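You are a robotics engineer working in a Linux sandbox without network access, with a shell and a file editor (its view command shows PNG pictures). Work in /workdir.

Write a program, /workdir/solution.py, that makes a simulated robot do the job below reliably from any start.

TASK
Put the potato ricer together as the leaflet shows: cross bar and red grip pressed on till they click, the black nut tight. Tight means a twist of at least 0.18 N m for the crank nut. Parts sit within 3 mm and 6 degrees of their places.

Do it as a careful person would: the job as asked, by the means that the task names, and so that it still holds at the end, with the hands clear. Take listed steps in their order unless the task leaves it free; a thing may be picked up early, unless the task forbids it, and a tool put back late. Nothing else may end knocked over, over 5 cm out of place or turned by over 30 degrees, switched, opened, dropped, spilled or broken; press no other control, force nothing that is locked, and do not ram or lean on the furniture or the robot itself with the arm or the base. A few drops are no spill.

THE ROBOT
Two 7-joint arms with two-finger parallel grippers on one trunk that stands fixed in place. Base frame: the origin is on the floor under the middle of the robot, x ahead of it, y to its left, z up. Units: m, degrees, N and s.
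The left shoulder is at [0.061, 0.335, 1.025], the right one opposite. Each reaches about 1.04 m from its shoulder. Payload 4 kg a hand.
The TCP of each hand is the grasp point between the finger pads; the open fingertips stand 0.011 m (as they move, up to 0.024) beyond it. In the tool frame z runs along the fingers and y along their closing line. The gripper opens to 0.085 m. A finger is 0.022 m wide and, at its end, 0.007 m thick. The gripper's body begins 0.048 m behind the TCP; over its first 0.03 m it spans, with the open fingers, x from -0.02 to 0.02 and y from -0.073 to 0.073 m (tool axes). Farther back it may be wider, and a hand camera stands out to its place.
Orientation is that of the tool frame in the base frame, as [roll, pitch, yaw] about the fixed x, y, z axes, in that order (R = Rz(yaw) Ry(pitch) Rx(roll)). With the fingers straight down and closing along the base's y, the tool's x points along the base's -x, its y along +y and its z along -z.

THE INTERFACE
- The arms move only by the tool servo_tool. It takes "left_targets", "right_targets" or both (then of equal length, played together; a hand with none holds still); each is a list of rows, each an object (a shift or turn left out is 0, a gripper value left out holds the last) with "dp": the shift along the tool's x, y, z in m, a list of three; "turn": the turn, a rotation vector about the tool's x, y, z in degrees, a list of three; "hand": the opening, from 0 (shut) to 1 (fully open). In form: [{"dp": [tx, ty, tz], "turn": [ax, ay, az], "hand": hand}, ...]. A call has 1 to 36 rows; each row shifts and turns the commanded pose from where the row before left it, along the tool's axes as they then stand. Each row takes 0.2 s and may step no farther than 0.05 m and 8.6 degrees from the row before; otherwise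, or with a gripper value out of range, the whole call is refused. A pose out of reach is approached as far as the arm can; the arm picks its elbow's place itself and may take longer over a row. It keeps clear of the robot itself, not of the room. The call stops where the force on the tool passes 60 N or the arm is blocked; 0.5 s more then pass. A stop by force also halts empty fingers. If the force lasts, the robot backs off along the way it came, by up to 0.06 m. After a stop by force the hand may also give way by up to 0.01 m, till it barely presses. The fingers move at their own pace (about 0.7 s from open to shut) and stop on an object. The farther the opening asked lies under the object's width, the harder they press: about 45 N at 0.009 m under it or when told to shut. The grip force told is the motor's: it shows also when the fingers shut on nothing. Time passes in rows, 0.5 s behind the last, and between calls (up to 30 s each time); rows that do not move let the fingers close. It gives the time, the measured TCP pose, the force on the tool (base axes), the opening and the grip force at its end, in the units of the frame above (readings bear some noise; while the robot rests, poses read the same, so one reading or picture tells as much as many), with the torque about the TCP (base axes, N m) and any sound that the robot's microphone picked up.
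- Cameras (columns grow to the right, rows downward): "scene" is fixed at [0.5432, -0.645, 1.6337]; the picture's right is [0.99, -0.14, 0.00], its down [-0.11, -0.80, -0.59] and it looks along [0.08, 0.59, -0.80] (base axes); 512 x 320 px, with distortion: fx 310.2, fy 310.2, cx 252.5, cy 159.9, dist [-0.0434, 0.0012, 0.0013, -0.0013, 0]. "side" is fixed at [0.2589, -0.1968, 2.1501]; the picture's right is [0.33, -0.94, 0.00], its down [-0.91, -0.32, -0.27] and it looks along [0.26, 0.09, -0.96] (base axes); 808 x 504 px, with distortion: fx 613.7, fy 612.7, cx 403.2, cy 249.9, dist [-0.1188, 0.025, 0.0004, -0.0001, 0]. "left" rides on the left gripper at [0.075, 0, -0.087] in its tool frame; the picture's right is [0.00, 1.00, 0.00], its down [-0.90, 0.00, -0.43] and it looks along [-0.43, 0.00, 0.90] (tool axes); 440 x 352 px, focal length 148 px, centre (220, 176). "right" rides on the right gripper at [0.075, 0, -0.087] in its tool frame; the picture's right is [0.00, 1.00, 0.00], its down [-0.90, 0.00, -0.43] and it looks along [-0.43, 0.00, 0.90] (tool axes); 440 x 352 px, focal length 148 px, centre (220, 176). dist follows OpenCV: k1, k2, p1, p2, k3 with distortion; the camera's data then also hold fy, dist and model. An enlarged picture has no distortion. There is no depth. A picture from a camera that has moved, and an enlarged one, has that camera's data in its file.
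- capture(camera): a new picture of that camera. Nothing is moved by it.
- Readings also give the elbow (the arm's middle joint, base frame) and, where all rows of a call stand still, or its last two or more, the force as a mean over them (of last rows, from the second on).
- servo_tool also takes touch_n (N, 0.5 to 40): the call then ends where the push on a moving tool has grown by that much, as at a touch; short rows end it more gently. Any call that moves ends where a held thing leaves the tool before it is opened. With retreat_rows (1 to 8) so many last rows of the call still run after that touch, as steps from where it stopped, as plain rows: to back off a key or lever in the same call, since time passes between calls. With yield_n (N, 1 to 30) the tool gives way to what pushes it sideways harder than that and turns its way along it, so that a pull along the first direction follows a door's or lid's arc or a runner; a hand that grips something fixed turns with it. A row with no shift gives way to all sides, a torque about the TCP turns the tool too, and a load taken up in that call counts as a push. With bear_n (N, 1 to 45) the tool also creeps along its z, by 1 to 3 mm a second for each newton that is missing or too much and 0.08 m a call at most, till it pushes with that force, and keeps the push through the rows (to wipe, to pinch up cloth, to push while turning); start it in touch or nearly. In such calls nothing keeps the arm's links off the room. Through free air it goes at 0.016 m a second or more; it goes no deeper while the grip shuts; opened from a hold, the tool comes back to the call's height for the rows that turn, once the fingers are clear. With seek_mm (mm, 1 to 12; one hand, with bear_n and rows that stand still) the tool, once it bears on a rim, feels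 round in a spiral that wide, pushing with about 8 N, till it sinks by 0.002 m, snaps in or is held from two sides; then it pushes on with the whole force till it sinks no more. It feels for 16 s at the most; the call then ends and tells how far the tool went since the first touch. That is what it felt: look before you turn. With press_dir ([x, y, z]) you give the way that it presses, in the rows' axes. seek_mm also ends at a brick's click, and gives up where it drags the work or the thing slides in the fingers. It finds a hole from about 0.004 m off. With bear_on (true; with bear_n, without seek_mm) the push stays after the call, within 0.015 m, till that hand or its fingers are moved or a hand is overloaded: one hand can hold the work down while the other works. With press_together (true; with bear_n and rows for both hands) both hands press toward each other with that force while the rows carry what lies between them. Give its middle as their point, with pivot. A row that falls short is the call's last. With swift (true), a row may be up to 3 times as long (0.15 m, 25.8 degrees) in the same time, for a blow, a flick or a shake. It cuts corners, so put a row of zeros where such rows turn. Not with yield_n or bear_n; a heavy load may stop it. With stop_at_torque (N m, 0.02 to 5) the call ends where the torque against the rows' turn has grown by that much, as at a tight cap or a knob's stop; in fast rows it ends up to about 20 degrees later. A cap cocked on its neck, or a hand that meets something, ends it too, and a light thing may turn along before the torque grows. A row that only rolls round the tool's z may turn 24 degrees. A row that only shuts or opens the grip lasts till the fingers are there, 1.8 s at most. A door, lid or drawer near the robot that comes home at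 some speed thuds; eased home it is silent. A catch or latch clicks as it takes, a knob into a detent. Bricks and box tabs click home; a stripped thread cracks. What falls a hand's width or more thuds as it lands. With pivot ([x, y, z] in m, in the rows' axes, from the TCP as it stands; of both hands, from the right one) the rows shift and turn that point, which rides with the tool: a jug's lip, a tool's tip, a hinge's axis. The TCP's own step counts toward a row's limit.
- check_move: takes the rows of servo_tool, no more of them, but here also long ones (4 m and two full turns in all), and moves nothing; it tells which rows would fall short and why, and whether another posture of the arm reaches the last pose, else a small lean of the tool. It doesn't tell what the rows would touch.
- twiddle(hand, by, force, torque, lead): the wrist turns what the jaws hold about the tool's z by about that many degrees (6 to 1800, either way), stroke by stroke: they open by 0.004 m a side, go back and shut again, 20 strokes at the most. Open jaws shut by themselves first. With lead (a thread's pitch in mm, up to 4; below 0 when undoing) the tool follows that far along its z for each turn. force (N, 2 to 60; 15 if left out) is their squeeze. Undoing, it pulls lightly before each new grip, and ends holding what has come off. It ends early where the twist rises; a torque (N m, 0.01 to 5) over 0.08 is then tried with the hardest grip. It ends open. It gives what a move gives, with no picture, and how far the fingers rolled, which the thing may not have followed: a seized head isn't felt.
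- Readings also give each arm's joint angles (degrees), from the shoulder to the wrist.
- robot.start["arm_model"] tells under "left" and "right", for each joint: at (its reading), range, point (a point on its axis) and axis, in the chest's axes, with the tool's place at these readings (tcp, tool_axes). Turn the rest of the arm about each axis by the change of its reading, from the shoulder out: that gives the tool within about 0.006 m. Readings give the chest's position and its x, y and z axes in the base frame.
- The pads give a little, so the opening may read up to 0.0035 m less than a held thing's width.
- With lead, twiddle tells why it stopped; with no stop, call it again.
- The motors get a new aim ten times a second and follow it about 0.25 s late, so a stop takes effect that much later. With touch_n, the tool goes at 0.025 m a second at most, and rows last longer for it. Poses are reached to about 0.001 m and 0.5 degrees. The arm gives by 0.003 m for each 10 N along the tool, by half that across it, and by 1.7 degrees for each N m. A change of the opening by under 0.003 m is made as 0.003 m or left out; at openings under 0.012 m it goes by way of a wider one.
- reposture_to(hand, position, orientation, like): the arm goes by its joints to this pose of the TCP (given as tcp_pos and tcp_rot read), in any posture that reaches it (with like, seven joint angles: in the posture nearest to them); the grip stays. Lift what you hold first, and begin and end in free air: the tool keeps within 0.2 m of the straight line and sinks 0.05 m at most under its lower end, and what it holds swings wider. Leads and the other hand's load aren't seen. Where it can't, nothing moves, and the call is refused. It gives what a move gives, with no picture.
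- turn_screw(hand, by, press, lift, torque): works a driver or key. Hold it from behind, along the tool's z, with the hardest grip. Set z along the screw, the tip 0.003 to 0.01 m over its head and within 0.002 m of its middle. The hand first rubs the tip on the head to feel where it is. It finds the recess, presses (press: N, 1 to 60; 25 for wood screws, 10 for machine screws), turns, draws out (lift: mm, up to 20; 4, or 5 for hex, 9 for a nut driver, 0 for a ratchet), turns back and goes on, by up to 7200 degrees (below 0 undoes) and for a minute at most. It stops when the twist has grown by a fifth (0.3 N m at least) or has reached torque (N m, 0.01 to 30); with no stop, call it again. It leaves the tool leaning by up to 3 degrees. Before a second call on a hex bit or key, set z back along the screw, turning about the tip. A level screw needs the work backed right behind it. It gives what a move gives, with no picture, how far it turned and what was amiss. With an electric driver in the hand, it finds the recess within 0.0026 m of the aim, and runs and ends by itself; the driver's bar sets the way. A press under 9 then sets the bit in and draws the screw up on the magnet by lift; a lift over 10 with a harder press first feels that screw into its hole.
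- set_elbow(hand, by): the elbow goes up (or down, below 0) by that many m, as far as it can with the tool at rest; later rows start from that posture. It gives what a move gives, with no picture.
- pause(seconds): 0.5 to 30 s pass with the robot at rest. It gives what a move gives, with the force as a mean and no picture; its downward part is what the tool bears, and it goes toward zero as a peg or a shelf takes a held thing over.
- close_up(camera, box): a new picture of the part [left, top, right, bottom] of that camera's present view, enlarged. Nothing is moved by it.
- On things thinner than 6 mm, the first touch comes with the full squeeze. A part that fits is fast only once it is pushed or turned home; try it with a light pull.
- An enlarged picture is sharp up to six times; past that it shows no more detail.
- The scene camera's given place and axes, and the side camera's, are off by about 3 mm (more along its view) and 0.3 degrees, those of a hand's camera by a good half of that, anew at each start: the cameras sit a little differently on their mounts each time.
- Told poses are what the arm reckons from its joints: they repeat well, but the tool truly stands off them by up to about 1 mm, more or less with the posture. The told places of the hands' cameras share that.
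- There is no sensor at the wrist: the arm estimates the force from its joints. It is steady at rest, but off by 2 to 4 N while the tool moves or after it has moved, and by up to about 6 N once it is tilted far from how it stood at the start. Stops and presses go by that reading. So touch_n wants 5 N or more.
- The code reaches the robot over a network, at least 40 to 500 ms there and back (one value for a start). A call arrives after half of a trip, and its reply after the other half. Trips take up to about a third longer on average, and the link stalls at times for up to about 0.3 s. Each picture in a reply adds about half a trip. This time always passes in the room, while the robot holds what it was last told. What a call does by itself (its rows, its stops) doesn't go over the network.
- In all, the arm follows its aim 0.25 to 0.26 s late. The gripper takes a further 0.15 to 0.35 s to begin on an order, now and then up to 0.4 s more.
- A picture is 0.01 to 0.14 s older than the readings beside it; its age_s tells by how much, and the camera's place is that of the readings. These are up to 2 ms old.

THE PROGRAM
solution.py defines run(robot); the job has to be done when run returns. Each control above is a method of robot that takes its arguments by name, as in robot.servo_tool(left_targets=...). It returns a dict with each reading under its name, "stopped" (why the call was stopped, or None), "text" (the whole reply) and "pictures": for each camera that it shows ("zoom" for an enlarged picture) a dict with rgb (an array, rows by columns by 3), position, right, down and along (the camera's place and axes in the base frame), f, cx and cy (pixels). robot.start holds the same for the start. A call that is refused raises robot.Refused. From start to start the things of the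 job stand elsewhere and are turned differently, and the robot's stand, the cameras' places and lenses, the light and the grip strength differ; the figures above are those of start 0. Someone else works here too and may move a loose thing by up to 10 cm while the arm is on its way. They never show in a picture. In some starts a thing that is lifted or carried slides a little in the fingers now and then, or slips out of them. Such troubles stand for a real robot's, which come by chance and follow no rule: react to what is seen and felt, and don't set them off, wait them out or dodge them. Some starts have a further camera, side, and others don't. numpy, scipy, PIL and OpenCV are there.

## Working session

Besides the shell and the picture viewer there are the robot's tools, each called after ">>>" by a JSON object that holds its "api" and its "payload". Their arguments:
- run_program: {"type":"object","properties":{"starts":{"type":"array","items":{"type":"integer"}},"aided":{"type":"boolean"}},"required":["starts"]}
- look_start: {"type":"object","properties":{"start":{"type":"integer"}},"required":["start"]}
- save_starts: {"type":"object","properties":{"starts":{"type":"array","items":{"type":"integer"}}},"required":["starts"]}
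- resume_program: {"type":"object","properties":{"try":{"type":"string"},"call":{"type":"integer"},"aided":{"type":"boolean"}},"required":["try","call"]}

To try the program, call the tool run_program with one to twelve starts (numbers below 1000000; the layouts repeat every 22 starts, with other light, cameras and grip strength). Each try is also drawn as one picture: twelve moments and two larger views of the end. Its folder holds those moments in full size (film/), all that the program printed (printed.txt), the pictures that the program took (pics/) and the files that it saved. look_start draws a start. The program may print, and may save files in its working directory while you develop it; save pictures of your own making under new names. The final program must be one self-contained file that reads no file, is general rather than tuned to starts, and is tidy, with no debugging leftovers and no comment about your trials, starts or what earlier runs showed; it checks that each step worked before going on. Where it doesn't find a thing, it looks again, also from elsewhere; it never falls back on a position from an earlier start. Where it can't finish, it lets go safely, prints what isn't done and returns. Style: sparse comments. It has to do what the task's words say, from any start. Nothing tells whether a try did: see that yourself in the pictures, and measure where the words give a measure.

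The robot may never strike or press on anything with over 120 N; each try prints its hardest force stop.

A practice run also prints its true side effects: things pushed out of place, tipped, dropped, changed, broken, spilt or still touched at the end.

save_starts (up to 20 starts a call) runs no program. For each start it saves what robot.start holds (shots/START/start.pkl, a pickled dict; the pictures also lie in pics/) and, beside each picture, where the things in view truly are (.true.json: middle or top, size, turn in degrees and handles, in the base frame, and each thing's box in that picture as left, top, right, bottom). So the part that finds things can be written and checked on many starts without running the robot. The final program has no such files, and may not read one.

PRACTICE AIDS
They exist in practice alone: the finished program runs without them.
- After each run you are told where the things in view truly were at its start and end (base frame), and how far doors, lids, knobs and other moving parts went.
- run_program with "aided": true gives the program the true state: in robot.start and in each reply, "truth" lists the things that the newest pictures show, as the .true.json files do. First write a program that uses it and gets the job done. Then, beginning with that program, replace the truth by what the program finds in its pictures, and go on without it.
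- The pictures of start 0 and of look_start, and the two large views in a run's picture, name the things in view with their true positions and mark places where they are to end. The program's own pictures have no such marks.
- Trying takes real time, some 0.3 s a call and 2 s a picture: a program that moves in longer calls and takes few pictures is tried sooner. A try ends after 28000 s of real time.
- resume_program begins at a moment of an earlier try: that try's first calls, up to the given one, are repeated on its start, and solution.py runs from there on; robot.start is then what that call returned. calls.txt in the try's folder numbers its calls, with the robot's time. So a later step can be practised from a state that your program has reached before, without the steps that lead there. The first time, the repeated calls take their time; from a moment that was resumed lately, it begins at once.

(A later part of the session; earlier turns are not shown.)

>>> {"api": "run_program", "payload": {"starts": [226,236,240,246], "aided": true}}

```text
start 226: the program ran to its end; ended at 722 s after 506 calls; force stops 0; side effects: none; picture: runs/066_start226/film.png
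truly, at the start (base frame, m): ricer bowl middle [0.647, 0.047, 0.792], turned -85.0 degrees; sieve disc middle [0.554, -0.347, 0.751], turned -82.0 degrees; pressing paddle middle [0.641, -0.187, 0.794], turned -95.0 degrees; coil spring middle [0.794, -0.28, 0.76], turned -151.0 degrees; crank arm middle [0.7, 0.326, 0.754], turned 172.0 degrees; cross bar middle [0.58, 0.143, 0.752], turned -97.0 degrees; crank nut middle [0.501, -0.158, 0.749], turned -42.0 degrees; crank grip middle [0.821, 0.075, 0.753], turned -98.0 degrees
truly, at the end (base frame, m): ricer bowl middle [0.644, 0.042, 0.792], turned -87.0 degrees; sieve disc middle [0.655, -0.007, 0.781], turned -51.0 degrees; pressing paddle middle [0.655, -0.007, 0.827], turned 93.0 degrees; coil spring middle [0.656, -0.008, 0.822], turned 3.0 degrees; crank arm middle [0.657, -0.042, 0.872], turned -87.0 degrees; cross bar middle [0.654, -0.007, 0.845], turned -87.0 degrees; crank nut middle [0.655, -0.008, 0.88], turned -87.0 degrees; crank grip middle [0.658, -0.078, 0.883], turned 146.0 degrees
[190] Trying again: the cross bar slipped out of the left hand.
[718] The potato ricer is put together.
[722] c-p 0 n-p -180 c-b 0 n [ 0.655 -0.008] 0.87 tilt 1 clicks 2 twist 0.47 cpu 62

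start 236: the program ran to its end; ended at 695 s after 457 calls; force stops 0; side effects: none; picture: runs/066_start236/film.png
truly, at the start (base frame, m): ricer bowl middle [0.625, -0.005, 0.792], turned -95.0 degrees; sieve disc middle [0.602, -0.375, 0.751], turned 1.0 degrees; pressing paddle middle [0.772, -0.337, 0.794], turned -46.0 degrees; coil spring middle [0.581, -0.195, 0.76], turned 61.0 degrees; crank arm middle [0.72, 0.395, 0.754], turned 71.0 degrees; cross bar middle [0.624, 0.098, 0.752], turned -80.0 degrees; crank nut middle [0.776, -0.012, 0.749], turned -127.0 degrees; crank grip middle [0.721, 0.216, 0.753], turned 18.0 degrees
truly, at the end (base frame, m): ricer bowl middle [0.624, -0.006, 0.792], turned -95.0 degrees; sieve disc middle [0.629, -0.056, 0.781], turned 31.0 degrees; pressing paddle middle [0.629, -0.056, 0.827], turned -94.0 degrees; coil spring middle [0.629, -0.056, 0.822], turned -12.0 degrees; crank arm middle [0.627, -0.091, 0.872], turned -94.0 degrees; cross bar middle [0.628, -0.057, 0.845], turned 85.0 degrees; crank nut middle [0.629, -0.057, 0.88], turned 78.0 degrees; crank grip middle [0.624, -0.127, 0.883], turned -133.0 degrees
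[691] The potato ricer is put together.
[695] c-p 0 n-p 172 c-b 1 n [ 0.629 -0.057] 0.87 tilt 1 clicks 2 twist 0.49 cpu 58

start 240: the program ran to its end; ended at 747 s after 457 calls; force stops 0; side effects: none; picture: runs/066_start240/film.png
truly, at the start (base frame, m): ricer bowl middle [0.653, 0.041, 0.792], turned -84.0 degrees; sieve disc middle [0.548, -0.207, 0.751], turned 107.0 degrees; pressing paddle middle [0.725, -0.308, 0.794], turned -161.0 degrees; coil spring middle [0.5, 0.021, 0.76], turned -180.0 degrees; crank arm middle [0.744, 0.406, 0.754], turned -177.0 degrees; cross bar middle [0.814, 0.269, 0.752], turned -92.0 degrees; crank nut middle [0.618, -0.362, 0.749], turned 151.0 degrees; crank grip middle [0.733, 0.294, 0.753], turned 179.0 degrees
truly, at the end (base frame, m): ricer bowl middle [0.652, 0.039, 0.792], turned -85.0 degrees; sieve disc middle [0.665, -0.009, 0.781], turned 124.0 degrees; pressing paddle middle [0.665, -0.01, 0.827], turned -85.0 degrees; coil spring middle [0.666, -0.009, 0.822], turned -84.0 degrees; crank arm middle [0.669, -0.044, 0.872], turned -85.0 degrees; cross bar middle [0.665, -0.01, 0.845], turned -85.0 degrees; crank nut middle [0.666, -0.011, 0.88], turned 119.0 degrees; crank grip middle [0.672, -0.08, 0.883], turned -78.0 degrees
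[743] The potato ricer is put together.
[747] c-p 0 n-p -156 c-b 0 n [ 0.666 -0.011] 0.87 tilt 1 clicks 2 twist 0.49 cpu 54

start 246: the program ran to its end; ended at 688 s after 471 calls; force stops 0; side effects: none; picture: runs/066_start246/film.png
truly, at the start (base frame, m): ricer bowl middle [0.661, 0.05, 0.792], turned -90.0 degrees; sieve disc middle [0.609, -0.247, 0.751], turned -95.0 degrees; pressing paddle middle [0.778, -0.377, 0.794], turned -75.0 degrees; coil spring middle [0.626, -0.343, 0.76], turned 74.0 degrees; crank arm middle [0.748, 0.346, 0.754], turned -145.0 degrees; cross bar middle [0.52, 0.219, 0.752], turned 82.0 degrees; crank nut middle [0.717, -0.162, 0.749], turned 158.0 degrees; crank grip middle [0.83, -0.005, 0.753], turned -102.0 degrees
truly, at the end (base frame, m): ricer bowl middle [0.66, 0.047, 0.792], turned -91.0 degrees; sieve disc middle [0.667, -0.002, 0.781], turned -82.0 degrees; pressing paddle middle [0.667, -0.003, 0.827], turned 89.0 degrees; coil spring middle [0.667, -0.003, 0.822], turned -138.0 degrees; crank arm middle [0.666, -0.037, 0.872], turned -91.0 degrees; cross bar middle [0.667, -0.003, 0.845], turned 89.0 degrees; crank nut middle [0.667, -0.004, 0.88], turned 75.0 degrees; crank grip middle [0.666, -0.073, 0.883], turned -76.0 degrees
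[536] Trying again: the fingers missed the red grip.
[682] The potato ricer is put together.
[688] c-p 0 n-p -14 c-b 0 n [ 0.667 -0.004] 0.87 tilt 1 clicks 2 twist 0.49 cpu 59
```

```bash
cd /workdir; python dev/an.py 066; grep -n -A30 "STEP 8" runs/066_start246/log.txt | cut -c1-230
```

```text
== 066_start226
[46|34] seek h-1.0
[188|144] * stopped in row 4 left hand: the held thing left the tool; the commanded pose is now the measured one
[190|145] !! Trying again: the cross bar slipped out of the left hand. 
[251|193] * stopped in row 1 left hand: the held thing left the tool; the commanded pose is now the measured one
[565|382] bowl moved 6.3 score 0.46 err [-2.1  0.6] yaw 0.0 tilt 0.0/0 z [0.74, 0.844]
[699|491] nut right 0.27 err [-1.5  1.4 -0. ] yaw -166.6 tilt 0.0/1 z [0.87, 0.889] crank -173.2 err [-0.8  0.8  1. ] yaw 0.8 tilt 0.0/1 z [0.857, 0.8
[718|505] nut right 0.26 err [-1.2 -0.6 -0. ] yaw 103.7 tilt 0.0/1 z [0.87, 0.889] crank -86.9 err [-1.7 -1.2  1. ] yaw 0.1 tilt 0.0/1 z [0.857, 0.887
   nut:  2492 [0.14 0.36]   2512 [0.47] 
== 066_start236
[335|234] * repostured left [ -66.   26.  -90.   99. -142.  -63.  149.] [-10.   4.  -6. 100.  -2.  54.   4.] 0.0006164414002969378, 0.3162277298936438
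   nut:  2447 [0.3  0.36]   2467 [0.49] 
== 066_start240
[321|215] seek h-0.7
   nut:  2480 [0.48]   2500 [0.49] 
== 066_start246
[182|142] * stopped in row 1 right hand: the held thing left the tool; the commanded pose is now the measured one
[412|282] crank 0.28 0.34 ends [0.28, 0.19, 0.18, 0.13] err [-1.6 -0.2  0. ] yaw 0.6 tilt 0.0/0 z [0.859, 0.887]
[415|284] crank 0.27 0.38 ends [0.27, 0.21, 0.18, 0.12] err [-1.6  0.2  0. ] yaw -1.3 tilt 0.0/0 z [0.859, 0.887]
[510|351] plan grip left cost 27.8 stage [0.826 0.021 0.77 ] [-94.  55.  15.] -> [0.639 0.32  0.752] [ 8. 55. 15.] slide [0. 0.]
[536|362] !! Trying again: the fingers missed the red grip. 
[540|368] plan grip right cost 20.3 stage [ 0.831 -0.027  0.765] [72. 55.  0.] -> [ 0.606 -0.326  0.752] [-37.  55.   0.] slide [0. 0.]
[657|447] * repostured right [ -66.   20.  -83.   98. -151.  -59.  157.] [ -7.   4.  -3. 100.  -2.  54.   4.] 0.0005385164807134323, 0.299836501397399
   nut:  2450 [0.59]   2470 [0.49] 
143:[506|345] STEP 8 grip
144-[510|350] truth {'arm': ([0.633, -0.003, 0.873], 180.0, 0), 'grip': ([0.83, -0.005, 0.753], -102.0, 85)}
145-[510|350] survey 4 {'bowl': ([0.667, -0.002], -91, 0), 'grip': ([0.826, -0.021], -100, 83)}
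146-[510|351]   ident left grip [(0.48), (0.48), (0.41), (0.41)] 0.48 seen 1.00 err [-2.5  3.3  1. ] yaw -0.4 tilt 83.0/85 z [0.738, 0.769]
147-[510|351] plan grip left cost 27.8 stage [0.826 0.021 0.77 ] [-94.  55.  15.] -> [0.639 0.32  0.752] [ 8. 55. 15.] slide [0. 0.]
148-[524|355]   ident left grip [(0.4), (0.4), (0.38), (0.38)] 0.40 seen 1.00 err [-1.   0.8  1. ] yaw -0.8 tilt 83.0/85 z [0.738, 0.769]
149-[524|356]   inspect grip 0.39 seen 1.00 err [-1.   0.8  1. ] yaw -0.7 tilt 83.0/85 z [0.738, 0.769]
150-[536|362] !! Trying again: the fingers missed the red grip. [-13.  85. -55.  38.  -2.  54.  97.] [-27.   5. -26. 100.   2.  54.   1.]
151-[540|367] truth {'arm': ([0.633, -0.003, 0.873], 180.0, 0), 'grip': ([0.833, -0.021, 0.753], -43.0, 85)}
152-[540|367] survey 4 {'bowl': ([0.667, -0.002], -91, 0), 'grip': ([0.842, -0.002], 60, 83)}
153-[540|368]   ident right grip [(0.53), (0.53), (0.29), (0.28)] 0.53 seen 1.00 err [-0.7 -0.   1. ] yaw -73.4 tilt 83.0/85 z [0.734, 0.772]
154-[540|368] plan grip right cost 20.3 stage [ 0.831 -0.027  0.765] [72. 55.  0.] -> [ 0.606 -0.326  0.752] [-37.  55.   0.] slide [0. 0.]
155-[549|371]   ident right grip [(0.44), (0.44), (0.25), (0.22)] 0.44 seen 1.00 err [-1.2  0.5  1. ] yaw -73.8 tilt 83.0/85 z [0.734, 0.772]
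156-[549|372]   inspect grip 0.4 seen 1.00 err [-1.2  0.3  1. ] yaw -73.8 tilt 83.0/85 z [0.734, 0.772]
157-[561|379]   held grip 0.47 gain 0.05 gap 0.0276 d [-1.2 -0.4  1. ] rot -3.6 | nominal err [-0.5  0.4  1. ] yaw -74.8 tilt 83.0/85 z [0.734, 0.772]
158-[568|382]   held grip 0.48 gain -0.00 gap 0.0276 d [-1.3 -0.3  1. ] rot -3.8 | nominal err [-0.8  0.5  0.9] yaw -76.8 tilt 83.1/85 z [0.754, 0.791]
159-[572|385]    feel True f [ 1.9 -0.1  3.4] h -113.5
160-[574|387] plan grip right cost 7.0 stage [ 0.625 -0.345  0.769] [-45. -20.   0.] -> [ 0.6  -0.32  0.74] [-30.  63.   0.] slide [0. 0.]
161-[577|390]   ident right grip [(0.4), (0.4), (0.29), (0.28)] 0.40 seen 1.00 err [0.3 0.6 1. ] yaw -73.6 tilt 83.0/85 z [0.734, 0.772]
162-[577|391]   inspect grip 0.34 seen 1.00 err [0.4 0.6 1. ] yaw -73.7 tilt 83.0/85 z [0.734, 0.772]
163-[586|397]   held grip 0.45 gain 0.21 gap 0.0273 d [ 0.3 -0.5 -0. ] rot -3.1 | nominal err [-0.7  0.5  1. ] yaw -73.7 tilt 83.0/85 z [0.734, 0.772]
164-[592|400]   held grip 0.57 gain -0.00 gap 0.0273 d [ 0.2 -0.6  0. ] rot -3.0 | nominal err [-0.6  1.  -0.6] yaw -15.2 tilt 0.5/2 z [0.759, 0.8]
165-[595|402]    feel True f [1.8 0.5 3.7] h -124.7
166-[597|404] plan grip right cost 0.0 FINAL [ 0.6  -0.32  0.78] [ 0. -0.  0.] -> [ 0.596 -0.003  0.865] [30. -0.  0.] slide [0. 0.]
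167-[601|407]   ident right grip [(0.57), (0.56), (0.21), (0.19)] 0.56 seen 1.00 err [-1.1  0.2  0.3] yaw -15.0 tilt 0.0/0 z [0.74, 0.779]
168-[601|408]   inspect grip 0.53 seen 1.00 err [-1.1  0.2  0.3] yaw -15.0 tilt 0.0/0 z [0.74, 0.779]
169-[608|413]   held grip 0.42 gain 0.01 gap 0.0273 d [ 0.3 -0.4  0.2] rot 0.2 | nominal err [-1.1 -0.  -0.7] yaw -15.0 tilt 0.0/0 z [0.74, 0.779]
170-[613|416]   bowl moved 0.9 score 0.54 err [-0.3  0.3] yaw 0.2 tilt 0.0/0 z [0.74, 0.844]
171-[613|416]   crank 0.39 0.39 ends [(0.39), (0.13), (0.12), (0.11)] err [ 0.2 -0.6  0. ] yaw -0.4 tilt 0.0/0 z [0.859, 0.887]
172-[613|417]   sight crank 0.33 seen 0.46 d [ 0.  -0.9] err [ 0.2 -0.8  0. ] yaw -1.5 tilt 0.0/0 z [0.859, 0.887]
173-[613|418]   held grip 0.40 gain 0.00 gap 0.0273 d [ 0.4 -0.6  0.2] rot 0.5 | nominal err [-0.1 -0.5  0.1] yaw -15.1 tilt 0.1/0 z [0.899, 0.938]
```

```bash
cd /workdir; cat dev/src/10_geom.py dev/src/20_models.py
```

```text
"""Puts the potato ricer together with two arms, guided by the hand cameras and by touch."""
import contextlib
import functools
import itertools
from collections import namedtuple

import cv2
import numpy as np
from scipy.spatial import ConvexHull, cKDTree
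from scipy.spatial.transform import Rotation

TABLE = 0.74
UP = np.array([0.0, 0.0, 1.0])


# ---------------------------------------------------------------- geometry

def unit(angle):
    return np.array([np.cos(np.radians(angle)), np.sin(np.radians(angle)), 0.0])


def wrap(angle, period=360):
    return (angle + period / 2) % period - period / 2


def bearing(v):
    return np.degrees(np.arctan2(v[1], v[0]))


def norm(v):
    return np.linalg.norm(v, axis=-1)


def at(p, z):
    return np.array([p[0], p[1], z])


def spin(axis, angle):
    return Rotation.from_rotvec(np.asarray(axis, float) * angle, degrees=True).as_matrix()


def pose(p=(0, 0, 0), R=np.eye(3)):
    T = np.eye(4)
    T[:3, :3], T[:3, 3] = R, p
    return T


def upright(p, yaw=0.0):
    return pose(p, spin(UP, yaw))


def inverse(T):
    return pose(-T[:3, :3].T @ T[:3, 3], T[:3, :3].T)


def apply(T, P):
    return np.asarray(P, float) @ T[:3, :3].T + T[:3, 3]


def shifted(T, d):
    return pose(T[:3, 3] + d, T[:3, :3])


def turned(T, centre, axis, angle):
    R = spin(axis, angle)
    return pose(centre + R @ (T[:3, 3] - centre), R @ T[:3, :3])


def at_axis(T, other):
    """The pose T moved onto the plumb line through another one."""
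    return pose(at(other[:3, 3], T[2, 3]), T[:3, :3])


def yaw_of(T):
    return bearing(T[:3, 0])


def lean_of(T):
    return np.degrees(np.arccos(np.clip(T[2, 2], -1, 1)))


def lies(T):
    return bool(lean_of(T) > 20)


def upside_down(T):
    return bool(lean_of(T) > 150)


def apart(A, B):
    """The distance and the angle between two poses."""
    return norm(A[:3, 3] - B[:3, 3]), np.degrees(Rotation.from_matrix(A[:3, :3] @ B[:3, :3].T).magnitude())


def tool_axes(heading, tilt=0.0, roll=0.0):
    """Fingers down with the camera toward heading; a positive tilt swings the fingers that way."""
    return Rotation.from_euler('ZYX', [heading, -tilt, 180 + roll], degrees=True).as_matrix()


def tool_angles(R, near):
    heading, pitch, roll = Rotation.from_matrix(R).as_euler('ZYX', degrees=True)
    return np.array([near + wrap(heading - near), -pitch, wrap(roll - 180)])


# ---------------------------------------------------------------- shapes, given in mm

def ring(radius, z, x=0.0, y=0.0, count=None):
    a = np.linspace(0, 2 * np.pi, count or (72 if radius > 30 else 32), endpoint=False)
    return np.c_[x + radius * np.cos(a), y + radius * np.sin(a), np.full(len(a), float(z))]


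def lathe(*profile, x=0.0, y=0.0):
    count = 72 if max(r for r, _ in profile) > 30 else 32
    return np.vstack([ring(r, z, x, y, count) for r, z in profile])


def block(xs, ys, zs):
    return np.array(list(itertools.product(xs, ys, zs)), float)


def rod(a, b, radius):
    a, b = np.array(a, float), np.array(b, float)
    across = np.linalg.svd((b - a)[None])[2][1:]
    section = ring(radius, 0, count=16)[:, :2] @ across
    return np.vstack([a + section, b + section])


def arc(radius, z, start, end):
    return [at(radius * unit(a), z) for a in np.linspace(start, end, 12)]


def loop(points):
    return np.vstack([points, points[:1]])


def spaced(a, b, counts):
    """Points spread along the segments a-b, and the segment that each lies on."""
    index = np.repeat(np.arange(len(a)), counts)
    share = (np.arange(len(index)) - np.repeat(np.cumsum(counts) - counts, counts) + 0.5) / counts[index]
    return a[index] + (b - a)[index] * share[:, None], index


class Solid:
    def __init__(self, points):
        points = np.asarray(points, float) / 1000
        hull = ConvexHull(points)
        self.corners = points[hull.vertices]
        self.planes = np.unique(hull.equations.round(6), axis=0)
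        self.triangles = points[hull.simplices]
        normals, edges = hull.equations[:, :3], []
        for i, k in itertools.product(range(len(normals)), range(3)):
            j = hull.neighbors[i, k]
            if i < j and normals[i] @ normals[j] < 0.9999:
                edges.append([*np.delete(self.triangles[i], k, axis=0), normals[i], normals[j]])
        self.edges = np.array(edges)

    def hides(self, points, eye):
        depth = points @ self.planes[:, :3].T + self.planes[:, 3] + 2e-4
        rate = (eye - points) @ self.planes[:, :3].T
        reach = -depth / np.where(np.abs(rate) < 1e-12, 1e-12, rate)
        enter = np.where(rate < 0, reach, 0).max(1, initial=0)
        return enter < np.where(rate >= 0, reach, 1).min(1, initial=1)

    def skin(self, step):
        found = [self.corners]
        for a, b, c in self.triangles:
            n = int(max(norm(b - a), norm(c - a), norm(c - b)) / step) + 1
            u, v = np.array([(i, j) for i in range(n + 1) for j in range(n + 1 - i)]).T / n
            found.append(a + u[:, None] * (b - a) + v[:, None] * (c - a))
        return np.vstack(found)


class Model:
    """Convex solids whose edges show, plain ones whose edges don't, and further lines."""

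    def __init__(self, solids=(), plain=(), lines=(), hollow=None):
        drawn = [Solid(s) for s in solids]
        self.solids = drawn + [Solid(s) for s in plain]
        edges = [s.edges for s in drawn]
        for line in lines:
            line = np.asarray(line, float) / 1000
            edges.append(np.stack([line[:-1], line[1:], 0 * line[1:], 0 * line[1:]], 1))
        self.edges = np.concatenate(edges) if edges else np.zeros((0, 4, 3))
        self.corners = np.vstack([s.corners for s in self.solids] + [self.edges[:, 0], self.edges[:, 1]])
        self.middle = (self.corners.min(0) + self.corners.max(0)) / 2
        self.radius = norm(self.corners - self.middle).max()
        self.hollow, self._skin = hollow, None

    @property
    def skin(self):
        if self._skin is None:
            step = 0.003 if self.radius < 0.11 else 0.005 if self.radius < 0.2 else 0.012
            points = np.vstack([s.skin(step) for s in self.solids])
            if self.hollow:
                points = points[~self.hollow(points)]
            self._skin = points[np.unique(np.round(points / step), axis=0, return_index=True)[1]]
        return self._skin

    def hides(self, T, points, eye):
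        back = inverse(T)
        points, eye = apply(back, points), apply(back, eye)
        hidden = np.zeros(len(points), bool)
        for solid in self.solids:
            hidden |= solid.hides(points, eye)
        return hidden

    def outline(self, T, eye, spacing):
        """Points and tangents, in the model's frame, of the edges that face the eye."""
        eye = apply(inverse(T), eye)
        a, b, n1, n2 = self.edges.transpose(1, 0, 2)
        sight = eye - (a + b) / 2
        f1, f2 = (n1 * sight).sum(1) > 0, (n2 * sight).sum(1) > 0
        keep = (f1 != f2) | (f1 & ((n1 * n2).sum(1) < 0.8)) | (norm(n1) == 0)
        a, b, sight = a[keep], b[keep], sight[keep]
        ends = np.cumsum(norm(np.cross(b - a, sight)) / norm(sight) ** 2 / spacing).astype(int)
        points, index = spaced(a, b, np.diff(ends, prepend=0))
        seen = ~self.hides(np.eye(4), points, eye)
        return points[seen], ((b - a) / norm(b - a)[:, None])[index][seen]


def blades():
    pieces, lines = [], []
    for start in (0, 180):
        def rim(radius, share, lift=0.0):
            return at(radius * unit(start + 120 * share), 3.5 + 16 * share + lift)
        shares = np.linspace(0, 1, 13)
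        for k in (0, 4, 8):
            pieces.append([rim(r, s, dz) for r in (11, 53) for s in shares[k:k + 5] for dz in (-2.5, -1)])
        lines.append([rim(12, 0)] + [rim(53, s) for s in shares] + [rim(12, 1)])
    return pieces, lines


def lobes(z):
    return [at((14.5 + 0.6 * (-1) ** (k // 3 % 2) * (1 if k % 3 == 1 else 0.5)) * unit(5 * k), z) for k in range(73)]


def coil(z):
    return [at(6.9 * unit(20 * k), z + 5.5 * k / 18) for k in range(128)]


def legs():
    pieces = []
    for angle in (30, 150, 270):
        d = unit(angle)
        pieces += [lathe((9, 0), (9, 6), x=100 * d[0], y=100 * d[1]), rod(at(100 * d, 5), at(96 * d, 32), 3.5),
                   rod(at(96 * d, 32), at(68 * d, 50), 3.5)]
    return pieces


SHAFT_TOP = [lathe((5, 27), (5, 86)), block((-4, 4), (-4, 4), (86, 96)), lathe((3, 96), (3, 108.4), (2.4, 109))]
HANDLE = [rod((-104, 0, 80), (-195, 0, 80), 11), rod((-84, 0, 80), (-104, 0, 80), 4)]
HANDLE_LINE = np.linspace((-0.110, 0, 0.08), (-0.19, 0, 0.08), 12)
RIM = [loop(ring(92.3, 104)), loop(ring(88, 104))]
RIM_MODEL = Model(plain=[lathe((1, 0), (1, 1))], lines=RIM)
PIN = lathe((4, 6), (4, 27), (3, 28), x=72)
PIN_MODEL = Model([PIN], lines=[[(55, -8, 6), *[(72, 0, 6) + 8 * unit(a) for a in range(-90, 91, 15)], (55, 8, 6)]])
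SHAFT_MODEL = Model([lathe((5, 76), (5, 86))] + SHAFT_TOP[1:])
MODELS = {
    'bowl': Model(HANDLE + legs(), [lathe((54, 27), (63, 28), (92.3, 104))], RIM,
                  hollow=lambda p: (p[:, 2] > 0.1035) & (norm(p[:, :2]) < 0.087)),
    'disc': Model([lathe((59, 0), (59, 3)), lathe((7, 3), (7, 21), (5, 23))]),
    'paddle': Model([lathe((12, 0), (12, 27))] + SHAFT_TOP, *blades()),
    'spring': Model([lathe((8.5, 1), (8.5, 40))], lines=[loop(ring(6.1, 40))]),
    'bar': Model([block((-98, 98), (-11, 11), (11, 14)), lathe((11, 14), (11, 24))],
                 [block((s * 92, s * 98), (-11, 11), (0, 11)) for s in (-1, 1)], [loop(ring(5.75, z)) for z in (11, 24)]),
    'crank': Model([lathe((11, 0), (11, 12)), np.vstack([block((8,), (-8, 8), (0, 6)), lathe((8, 0), (8, 6), x=72)]),
                    PIN], lines=[loop(ring(6.15, z, count=8)[1::2]) for z in (0, 12)]),
    'nut': Model(plain=[lathe((14, 0), (14, 15), (13.1, 18))], lines=[lobes(0), lobes(15), loop(ring(13.15, 18))]),
    'grip': Model([lathe((8.5, 0), (13.2, 12), (14, 26), (11.9, 35), (5.7, 38.6))], lines=[loop(ring(12, 35))]),
}
# Other edges show on these parts when they lie.
LYING = {
    'spring': Model(plain=[lathe((5.7, 1), (5.7, 40))], lines=[coil(-0.1), coil(2.1)]),
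    'nut': Model([lathe((7, 0), (14.4, 3.3), (14.4, 15), (12.6, 18))], lines=[loop(ring(3.4, 0))]),
}
# What stands out on the upper side of the parts whose outline is the same upside down.
TOPS = {
    'bar': Model(plain=[lathe((10, 14), (10, 24))], lines=[arc(11, 24, -55, 55), arc(11, 24, 125, 235)]),
    'crank': Model([PIN]),
}


def finger_reach(gap):
    """How far the fingertips stand beyond the TCP."""
    return np.interp(gap, [0.021, 0.030, 0.042, 0.059, 0.085], [0.024, 0.0236, 0.0224, 0.019, 0.011])


def hand_boxes(gap):
    """The gripper as boxes (low and high corner) in the tool frame; the first two are the pads."""
    g, tip = gap * 500, finger_reach(gap) * 1000
    sided = [(11, g, g + 7, tip - 38, tip), (7.5, g + 6, g + 13, tip - 46, tip - 8),
             (20, 0.8 * g + 3, g + 28, tip - 62, tip - 42), (20, 0, 0.5 * g + 48, tip - 80, tip - 62),
             (20, 0, 0.3 * g + 63, -112, tip - 80)]
    boxes = [((-x, min(s * a, s * b), z0), (x, max(s * a, s * b), z1)) for x, a, b, z0, z1 in sided for s in (1, -1)]
    boxes += [((-32, -32, -100), (32, 32, -54)), ((-44, -44, -380), (44, 44, -92)), ((38, -15, -120), (102, 15, -82)),
              ((-58, -25, -128), (-34, 25, -84)), ((38, -47, -185), (84, 47, -138))]
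    return np.array(boxes) / 1000


@functools.lru_cache(None)
def hand_model(gap_mm, count=None):
    return Model(plain=[block(*(1000 * box.T + [-0.5, 0.5])) for box in hand_boxes(gap_mm / 1000)[:count]])


def pad_model(gap):
    g, corner = gap * 500 - 0.4, np.radians([0, 22.5, 45, 67.5, 90])
    half = [(10.8, -26.5)] + [(6 + 4.8 * np.cos(a), 6.2 + 4.8 * np.sin(a)) for a in corner]
    profile = half + [(-x, z) for x, z in half]
    return Model([[(x, s * y, z) for x, z in profile for y in (g, g + 6.7)] for s in (-1, 1)],
                 lines=[[(x, s * (g + 1.7), z) for x, z in half[:4]] for s in (-1, 1)])


def resting(name, R):
    """The pose of a part that lies in the attitude R with its middle over the origin."""
    model = MODELS[name]
    return pose(at(-R @ model.middle, TABLE - (model.corners @ R[2]).min()), R)


def tipped(angle):
    return spin((0, 1, 0), -angle)


LEAFLET_WIDTH = 0.43
STANDING = np.eye(3)
# For each way that a part can lie: its attitude, and the yaws that look different.
RESTS = {
    'disc': [(STANDING, [0])],
    'paddle': [(STANDING, range(0, 180, 15)), (tipped(113.4) @ spin(UP, 22.3), range(0, 360, 12))],
    'bar': [(STANDING, range(0, 180, 6))],
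    'crank': [(STANDING, range(0, 360, 10))],
    'grip': [(tipped(83), range(0, 360, 20)), (STANDING, [0])],
    'nut': [(STANDING, [0]), (tipped(89), range(0, 180, 20))],
    'spring': [(STANDING, [0]), (tipped(89), range(0, 180, 15))],
}
AFTER_A_FALL = {
    'bar': [(spin((1, 0, 0), 90), range(0, 360, 5)), (tipped(180), range(0, 180, 6))],
    'crank': [(tipped(slope) @ spin((1, 0, 0), roll), range(0, 360, 8)) for slope, roll in ((-2.4, 90), (-2.4, -90), (11.3, 180))],
    'nut': [(tipped(180), [0])],
}
NAMES = {'bowl': 'bowl', 'disc': 'sieve disc', 'paddle': 'paddle', 'spring': 'spring', 'bar': 'cross bar',
         'crank': 'crank arm', 'nut': 'nut', 'grip': 'red grip'}
COLOURS = {'grip': 'red', 'nut': 'black'}
```

```bash
cd /workdir; cat dev/src/35_survey.py; sed -n 75,262p dev/src/50_plan.py
```

```text
# ---------------------------------------------------------------- finding things on the table

def silhouette(view, model, T, grow=0):
    mask = np.zeros(view.size[::-1], np.uint8)
    for solid in model.solids:
        corners = apply(T, solid.corners)
        if ((corners - view.eye) @ view.axes[2]).max() > 0:
            pixels = np.clip(view.project(corners), -4000, 4000).astype(np.float32)
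            cv2.fillConvexPoly(mask, np.round(cv2.convexHull(pixels) * 16).astype(np.int32), 1, shift=4)
    return cv2.dilate(mask, np.ones((2 * grow + 1,) * 2)) if grow else mask


def colour_maps(view):
    """Soft masks of what differs in colour from the table top, and a mask of the top itself."""
    r, g, b = cv2.split(np.log(cv2.GaussianBlur(view.rgb.astype(np.float32), (0, 0), 0.6) + 8))
    yellow, redness = (r + g) / 2 - b, r - g
    likely = (yellow > 0.3) & (redness < 0.4 * yellow)
    if likely.mean() < 0.02:
        likely[:] = True
    yellow, redness, light = yellow / np.median(yellow[likely]), redness - np.median(redness[likely]), g - np.median(g[likely])
    red = np.clip((redness - 0.35) / 0.2, 0, 1)
    grey = np.clip((0.8 - yellow) / 0.25, 0, 1) * (1 - red)
    dark = np.clip((-0.55 - light) / 0.25, 0, 1)
    return {'red': red, 'black': np.clip((0.95 - yellow) / 0.25, 0, 1) * (1 - red) * np.clip((-0.15 - light) / 0.35, 0, 1),
            'metal': grey * (1 - 0.6 * dark), 'any': np.maximum(red, grey), 'top': (yellow > 0.8) & (np.abs(redness) < 0.12)}


def shows_hole(view, T):
    """Whether the underside of a nut in the pose T would have its dark hole where the view does."""
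    pixels = [np.clip(view.project(apply(T, ring(radius, 0) / 1000)), 0, view.size - 1).round().astype(int) for radius in (1.5, 5.5)]
    hole, face = (np.median(view.rgb[p[:, 1], p[:, 0]]) for p in pixels)
    return hole < 0.7 * face


class Survey:
    """What a set of wide views shows. Each thing found is struck out of the views."""

    def __init__(self, views):
        self.views, self.maps, self.open, self.spots = views, [colour_maps(v) for v in views], [], []
        top = []
        for view, maps in zip(views, self.maps):
            v, u = np.mgrid[:view.size[1], :view.size[0]]
            self.spots.append(view.on_plane(np.dstack([u, v]), TABLE)[..., :2])
            count, labels, stats, _ = cv2.connectedComponentsWithStats(cv2.erode(maps['top'].astype(np.uint8), np.ones((3, 3))))
            if count > 1:
                top.append(self.spots[-1][labels == 1 + stats[1:, cv2.CC_STAT_AREA].argmax()][::3])
        corners = cv2.convexHull(np.vstack(top).astype(np.float32))
        self.table = ConvexHull(cv2.approxPolyDP(corners, 0.003, True)[:, 0]).equations
        for view, spots in zip(views, self.spots):
            free = self.inside(spots) > 0.001
            for model, T in view.blockers:
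                free &= silhouette(view, model, T, 2) == 0
            self.open.append(free.astype(np.float32))

    def inside(self, points):
        """How far points lie within the outline of the table."""
        return -(points[..., :2] @ self.table[:, :2].T + self.table[:, 2]).max(-1)

    def strike(self, model, T, grow=3):
        for view, free in zip(self.views, self.open):
            free[silhouette(view, model, T, grow) > 0] = 0

    def bowl(self):
        circle = np.vstack([ring(r, 104, count=24) for r in (88, 92.3)]) / 1000
        tangents = np.cross(UP, circle) / 0.09
        places = np.array([(x, y, TABLE) for x in np.arange(0.45, 1.05, 0.006) for y in np.arange(-0.5, 0.5, 0.006)])
        rates = sum(v.respond(places[:, None] + circle, np.broadcast_to(tangents, (len(places), 48, 3)), 4).mean(1) for v in self.views)
        fits = []
        for _ in range(3):
            place = places[rates.argmax()]
            rates[norm(places - place) < 0.03] = 0
            fits.append(Fit(self.views, RIM_MODEL, pose(place), level(0.01)))
        best = max(fits, key=lambda f: f.score)
        yaws = np.arange(0, 360, 2.0)
        points = np.array([apply(upright(best.T[:3, 3], yaw), HANDLE_LINE) for yaw in yaws])
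        red = sum(cv2.remap(cv2.GaussianBlur(m['red'], (0, 0), 4), *v.project(points).astype(np.float32).transpose(2, 0, 1), cv2.INTER_LINEAR).mean(1)
                  for v, m in zip(self.views, self.maps))
        if best.score < 0.25 or red.max() < 0.3:
            return None
        return Fit(self.views, MODELS['bowl'], upright(best.T[:3, 3], yaws[red.argmax()]), level(0.003), [(UP, 3)], pivot=best.T[:3, 3]).T

    def leaflet(self):
        """The leaning board as a wedge behind the longest straight edge of any large patch, one end of which may be hidden."""
        border = []
        for maps, free, spots in zip(self.maps, self.open, self.spots):
            patch = cv2.morphologyEx(((maps['any'] > 0.5) * free).astype(np.uint8), cv2.MORPH_OPEN, np.ones((5, 5)))
            count, labels, stats, _ = cv2.connectedComponentsWithStats(patch)
            beside = cv2.dilate(maps['top'].astype(np.uint8), np.ones((5, 5))) > 0
            for k in range(1, count):
                blob = spots[labels == k]
                if cv2.contourArea(cv2.convexHull(blob.astype(np.float32))) > 0.016 and np.ptp(blob, axis=0).max() > 0.16:
                    border.append(spots[(labels == k) & beside & (self.inside(spots) > 0.02)])
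        border = np.vstack(border) if border else np.zeros((0, 2))
        if len(border) < 50:
            return None
        best = (0,)
        for yaw in np.arange(-60, 60.0):
            depth = border @ unit(yaw)[:2]
            counts, steps = np.histogram(depth, np.arange(depth.min() - 0.004, depth.max() + 0.008, 0.004))
            counts = counts[1:] + counts[:-1]
            best = max(best, (counts.max(), yaw, steps[counts.argmax() + 1]))
        _, yaw, front = best
        along = border[np.abs(border @ unit(yaw)[:2] - front) < 0.005] @ unit(yaw + 90)[:2]
        ends = np.percentile(along, [0.5, 99.5])
        cut = self.inside(front * unit(yaw) + np.outer(ends, unit(yaw + 90))).argmin()
        ends[cut] += (2 * cut - 1) * max(LEAFLET_WIDTH - np.ptp(ends), 0)
        ends = 1000 * ends + [-5, 5]
        wedge = Model(plain=[[(x, y, z) for x, z in ((-3, 0), (178, 272), (250, 0)) for y in ends]])
        return wedge, upright(at(front * unit(yaw), TABLE), yaw)

    def match(self, name, T):
        """Share of the part's outline that is filled and free around, and the most that a view shows of it."""
        gain = area = most = 0.0
        for view, maps, free in zip(self.views, self.maps, self.open):
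            body = silhouette(view, MODELS[name], T)
            if not body.any():
                continue
            rim = cv2.dilate(body, np.ones((7, 7))) - cv2.dilate(body, np.ones((3, 3)))
            shown = (body * free).sum()
            gain += (body * free * maps[COLOURS.get(name, 'metal')]).sum() - (rim * free * maps['any']).sum()
            area += shown
            most = max(most, shown / body.sum() * view.shows(apply(T, MODELS[name].corners)).mean())
        return gain / max(area, 1), most

    def candidates(self, name, rests):
        """For each way that a part can lie, the poses that match a patch, with their quality."""
        model, rests = MODELS[name], [(resting(name, R), yaws, []) for R, yaws in rests]
        for view, maps, free in zip(self.views, self.maps, self.open):
            own, other = maps[COLOURS.get(name, 'metal')] * free, maps['any'] * free
            count, _, stats, centres = cv2.connectedComponentsWithStats(cv2.dilate((own > 0.5).astype(np.uint8), np.ones((3, 3))))
            for k, (rest, yaws, found) in itertools.product(range(1, count), rests):
                spot = view.on_plane(centres[k], apply(rest, model.middle)[2])
                poses = [upright(at(spot, 0), yaw) @ rest for yaw in yaws]
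                if 0.3 < stats[k, cv2.CC_STAT_AREA] / max(silhouette(view, model, poses[0]).sum(), 1) < 60:
                    found.append(max((self._slide(view, model, T, own, other, free, stats[k]) for T in poses), key=lambda f: f[0]))
        for _, _, found in rests:
            rated = []
            for _, T, view in sorted(found, key=lambda f: -f[0])[:5]:
                for option in (T, Fit([view], model, T, level(0.003), [(UP, 6)]).T):
                    quality, shown = self.match(name, option)
                    rated.append((quality * min(1, shown / 0.5), option))
            yield sorted((r for r in rated if r[0] > 0.3), key=lambda r: -r[0])

    def part(self, name, rests, doubted):
        def trust(T):
            return 0.6 ** sum(norm(apply(T, MODELS[name].middle) - p) < 0.02 for p in doubted)

        rated = [(quality * (0.8 if k else 1) * trust(T), T) for k, found in enumerate(self.candidates(name, rests)) for quality, T in found]
        return max(rated, key=lambda r: r[0], default=(0, None))[1]

    @staticmethod
    def _slide(view, model, T, own, other, free, box):
        """Slides the outline of a part in the pose T over a patch."""
        middle = apply(T, model.middle)
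        half = min(int(np.abs(view.project(apply(T, model.corners)) - view.project(middle)).max()) + 5, 260)
        centre = np.round(view.project(middle))
        body = cv2.getRectSubPix(np.pad(silhouette(view, model, T), 1), (2 * half + 1,) * 2, tuple(centre + 1), patchType=cv2.CV_32F)
        rim = cv2.dilate(body, np.ones((7, 7))) - cv2.dilate(body, np.ones((3, 3)))
        pad = half + half // 2
        window = np.s_[box[1]:box[1] + box[3] + 2 * pad, box[0]:box[0] + box[2] + 2 * pad]
        filled, around = (np.pad(m, pad)[window] for m in (own - 0.35 * free, other))
        gain = cv2.matchTemplate(filled, body, cv2.TM_CCORR) - cv2.matchTemplate(around, rim, cv2.TM_CCORR)
        _, best, _, place = cv2.minMaxLoc(gain)
        pixel = view.project(middle) + np.array(place) + box[:2] - pad + half - centre
        return best / max(body.sum(), 1), shifted(T, view.on_plane(pixel, middle[2]) - middle), view


def grasps(name, T, awkward=False):
    """Grasps with a cost for each. The awkward ones lean sideways too; they only serve to fetch a part."""
    tilts = range(-45, 71, 5) if awkward else TILTS + (45, 52, 60) * lies(T)
    rolls = (0, -8, 8, -15, 15) if awkward else (0,)
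    return [(Grasp(pinch(point, floor, heading, tilt, width, roll), width, extra is None and not roll),
             (tilt / 30) ** 2 + 0.3 * (tilt < 0) + (extra or 0) + 0.3 * abs(roll))
            for point, floor, heading, width, extra in holds(name, T, awkward) for tilt in tilts for roll in rolls]


def receptions(name, T):
    """The tool poses that take a long part by its hub, from its upper side, while it is held on end."""
    tools = [T @ pinch((0, 0, 0), PARTS[name].floor + 0.001, heading, tilt, PARTS[name].width) for heading in (0, 180) for tilt in (25, -25)]
    return sorted(tools, key=lambda tool: tool[2, 2])[:2]


def crowding(room):
    return np.inf if room < 0.003 else 4 * (1 - min(room / ROOM, 1)) ** 2


def cheapest(*moves):
    return min(filter(None, moves), key=lambda move: move.cost, default=None)


class Obstacles:
    def __init__(self, things, keep=None):
        self.points = np.vstack([apply(T, model.skin) for model, T in things] + [[(0, 0, 0)]])
        if keep:
            self.points = self.points[keep(self.points)]
        self.known = {}

    def tree(self):
        return cKDTree(self.points)

    def room(self, tool, gap):
        """The least distance between the gripper and anything; the pads may come nearer to the table."""
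        key = np.round(np.r_[tool[:3].ravel(), gap] * 1000).astype(int).tobytes()
            boxes = hand_boxes(gap)
            lowest = tool[2, 3] + np.minimum(*(boxes * tool[2, :3]).transpose(1, 0, 2)).sum(1) - TABLE
            local = (self.points - tool[:3, 3]) @ tool[:3, :3]
            local = local[(np.abs(local[:, 0] - 0.022) < 0.105) & (np.abs(local[:, 1]) < 0.1) & (local[:, 2] < 0.05)]
            outside = np.maximum(np.maximum(boxes[:, None, 0] - local, local - boxes[:, None, 1]), 0)
            self.known[key] = min(np.sqrt((outside ** 2).sum(-1).min(initial=0.025 ** 2)), lowest[:4].min() + 0.010, lowest[4:].min())

    def part_room(self, name, T):
        skin = MODELS[name].skin
        return min(self.tree.query(apply(T, skin[::1 + len(skin) // 700]), distance_upper_bound=0.03)[0].min(), 0.03)

    def room_along(self, tool, gap, shift):
        steps = np.linspace(0, 1, 2 + int(norm(shift) / 0.02))
        return min(self.room(shifted(tool, s * shift), gap) for s in steps)


def way_out(name, T, obstacles):
    """The level shifts after which a part can be lifted straight up, shortest first."""
    def clear_above(shift):
        return all(obstacles.part_room(name, shifted(T, shift + UP * z)) > min(0.008, z / 3) for z in np.arange(0.004, 0.12, 0.008))

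    if clear_above(np.zeros(3)):
        return [np.zeros(3)]
    found, now = [], min(obstacles.part_room(name, T) - 0.001, 0.004)
    for angle in yaw_of(T) + np.arange(0, 360, 30):
        for length in np.arange(0.01, 0.22, 0.01):
            if obstacles.part_room(name, shifted(T, length * unit(angle) + 0.002 * UP)) < now:
                break
            if clear_above((length - 0.01) * unit(angle)):
                found.append(length * unit(angle))
                break
    return sorted(found, key=norm) or [np.zeros(3)]


class Planner:
    """Chooses hand, grasp and goal for one part, with the other things as they stand."""

    def __init__(self, hands, name, things, seats, barred):
        self.hands, self.name, self.seats, self.barred = hands, name, seats, barred
        self.around = Obstacles(things)
        axis = seats[0][0][:2, 3]
        self.at_seat = Obstacles(things, lambda p: norm(p[:, :2] - axis) > 0.0135)

    def taking(self, hand, T, grasp, slides):
        """The cost of getting at a grasp and away with the part, the way in and the way out."""
        tool, gap, best = grasp.tool, grasp.width + SPREAD, (np.inf, None, None)
        if self.around.room(tool, gap) < 0.003:
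            return best
        height = apply(T, MODELS[self.name].corners)[:, 2].max() + finger_reach(gap) + 0.02 - tool[2, 3]
        for slide in slides[:4]:
            out = min(self.around.room_along(tool, grasp.width, slide), self.around.room_along(shifted(tool, slide), grasp.width, 0.1 * UP))
            out = crowding(out) + 10 * norm(slide) + hand.strain(shifted(tool, slide + 0.03 * UP))
            for approach in (UP * height, tool[:3, 2] * height / tool[2, 2]):
                cost = out + crowding(self.around.room_along(tool, gap, approach)) + hand.strain(shifted(tool, approach))
                if cost < best[0] - 0.5:
                    best = (cost, approach, slide)
        return best

    def best(self, T, goals, seating=False, awkward=False, hands=None):
        """The cheapest move of the part from T to one of the goals, which are (pose, cost)."""
        options = [g for g in grasps(self.name, T, awkward) if g[0].exact or not seating]
        if not options or not goals:
            return None
        hands = hands or self.hands
        tools = np.array([g.tool for g, _ in options])
        ends = np.array([G for G, _ in goals])[None] @ (inverse(T) @ tools)[:, None]
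        lift = PARTS[self.name].entry + 0.012 - goals[0][0][2, 3] if seating else 0.03
        raised = ends.copy()
        raised[..., 2, 3] += lift
        costs = np.array([c for _, c in options])[:, None] + np.array([c for _, c in goals])
        costs = np.where((ends[..., 2, 2] < (-0.3 if awkward else -0.45)) & (np.abs(ends[..., 2, 1] - tools[:, None, 2, 1]) < 0.1), costs + 3 * (1 + ends[..., 2, 2]) ** 2, np.inf)
        costs = np.array([costs + 2 * h.strain(tools)[:, None] + (2 if seating else 1) * h.strain(raised) for h in hands])
        there, slides = self.at_seat if seating else self.around, way_out(self.name, T, self.around)
        best = Move(np.inf, *[None] * 5)
        for h, g in zip(*np.unravel_index(np.argsort(costs.min(2), axis=None), costs.shape[:2])):
            hand, grasp = hands[h], options[g][0]
            if not costs[h, g].min() < best.cost:
                break
            if any(hand is other and np.abs(grasp.tool - tool).max() < 0.1 for other, tool in self.barred):
                continue
            extra, approach, slide = self.taking(hand, T, grasp, slides)
            for k in np.argsort(costs[h, g]):
                cost = costs[h, g, k] + max(extra - 2 * hand.strain(grasp.tool), 0)
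                if not cost < best.cost:
                    break
                cost += crowding(there.room_along(ends[g, k], grasp.width + 0.012, lift * UP))
                if cost < best.cost:
                    best = Move(cost, hand, grasp, goals[k][0], approach, slide)
        return best if best.hand else None

    def spots(self, table_room, near):
        """A few free places on the table that are handy for either arm or for both."""
        need = MODELS[self.name].radius + 0.025
        places = np.array([(x, y, TABLE + 0.01) for x in np.arange(0.50, 0.78, 0.02) for y in np.arange(-0.56, 0.57, 0.02)])
        flat = cKDTree(self.around.points[self.around.points[:, 2] < 0.95, :2])
        room = np.minimum(flat.query(places[:, :2])[0], table_room(places) - 0.01) - need
        found = []
        for wish in (near, (0.62, 0.33), (0.62, -0.33), (0.55, 0.1), (0.55, -0.1)):
            costs = norm(places[:, :2] - wish[:2]) + 2 * np.maximum(0.03 - room, 0) + 9 * (room < -0.01)
            if costs.min() < 9 and all(norm(places[costs.argmin()] - p) > 0.05 for p in found):
                found.append(places[costs.argmin()])
        return [at(p, 0) for p in found]

    def offering(self, T, spots):
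        """The move that holds a long part on end over a free spot, with its upper side toward the other hand."""
        moves = []
        for awkward, (giver, taker) in itertools.product((False, True), (self.hands, self.hands[::-1])):
            poses = [upright(at(spot, PASSING), 90 * giver.side) @ pose(R=tipped(100) @ spin(UP, a)) for spot in spots for a in (0, 180)]
            goals = [(G, 10 * awkward + taker.strain(np.array(receptions(self.name, G))).max()) for G in poses]
            moves.append(self.best(T, goals, awkward=awkward, hands=[giver]))
        return cheapest(*moves)

    def staging(self, T, spots):
        """The move to a pose on the table from which the part is nearer to being put on."""
        standing, stages = resting(self.name, STANDING), []
        for spot in spots:
            onward = None
            for yaw in HEADINGS:
                G = upright(spot, yaw) @ standing
                if onward is None or PARTS[self.name].period and yaw % 30 == 0:
                    onward = self.best(G, self.seats, seating=True) or False
                if onward and (yaw % 30 == 0 or not PARTS[self.name].period):
                    stages.append((G, 5 + onward.cost + norm((spot - T[:3, 3])[:2])))
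        staged = self.best(T, stages)
        if lies(T) and (staged is None or staged.cost > 14):
            attitudes = [tipped(89) @ spin(UP, a) for a in HEADINGS] if upside_down(T) else [spin(UP, -yaw_of(T)) @ T[:3, :3]]
            lying, turns = [resting(self.name, R) for R in attitudes], []
            for spot, yaw in itertools.product(spots, range(0, 360, 45)):
                onward = self.best(upright(spot, yaw) @ lying[0], stages)
                if onward:
                    turns += [(upright(spot, yaw) @ L, 5 + onward.cost + norm((spot - T[:3, 3])[:2])) for L in lying]
            staged, stages = cheapest(staged, self.best(T, turns)), turns
        if staged is None or staged.cost > 20:
            staged = cheapest(staged, self.best(T, stages, awkward=True))
        return staged

    def plan(self, T, table_room):
        """The next move: onto the assembly if that is easy, else to a handier pose."""
        direct = None if lies(T) else self.best(T, self.seats, seating=True)
        if direct and direct.cost < 7:
            return direct, True
        spots = self.spots(table_room, T[:3, 3])
        staged = self.offering(T, spots) if upside_down(T) and PARTS[self.name].period else self.staging(T, spots)
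        if direct and (staged is None or direct.cost < staged.cost):
            return direct, True
        if staged is None:
            raise Trouble(f'no hand can get at the {NAMES[self.name]}')
        return staged, False
```

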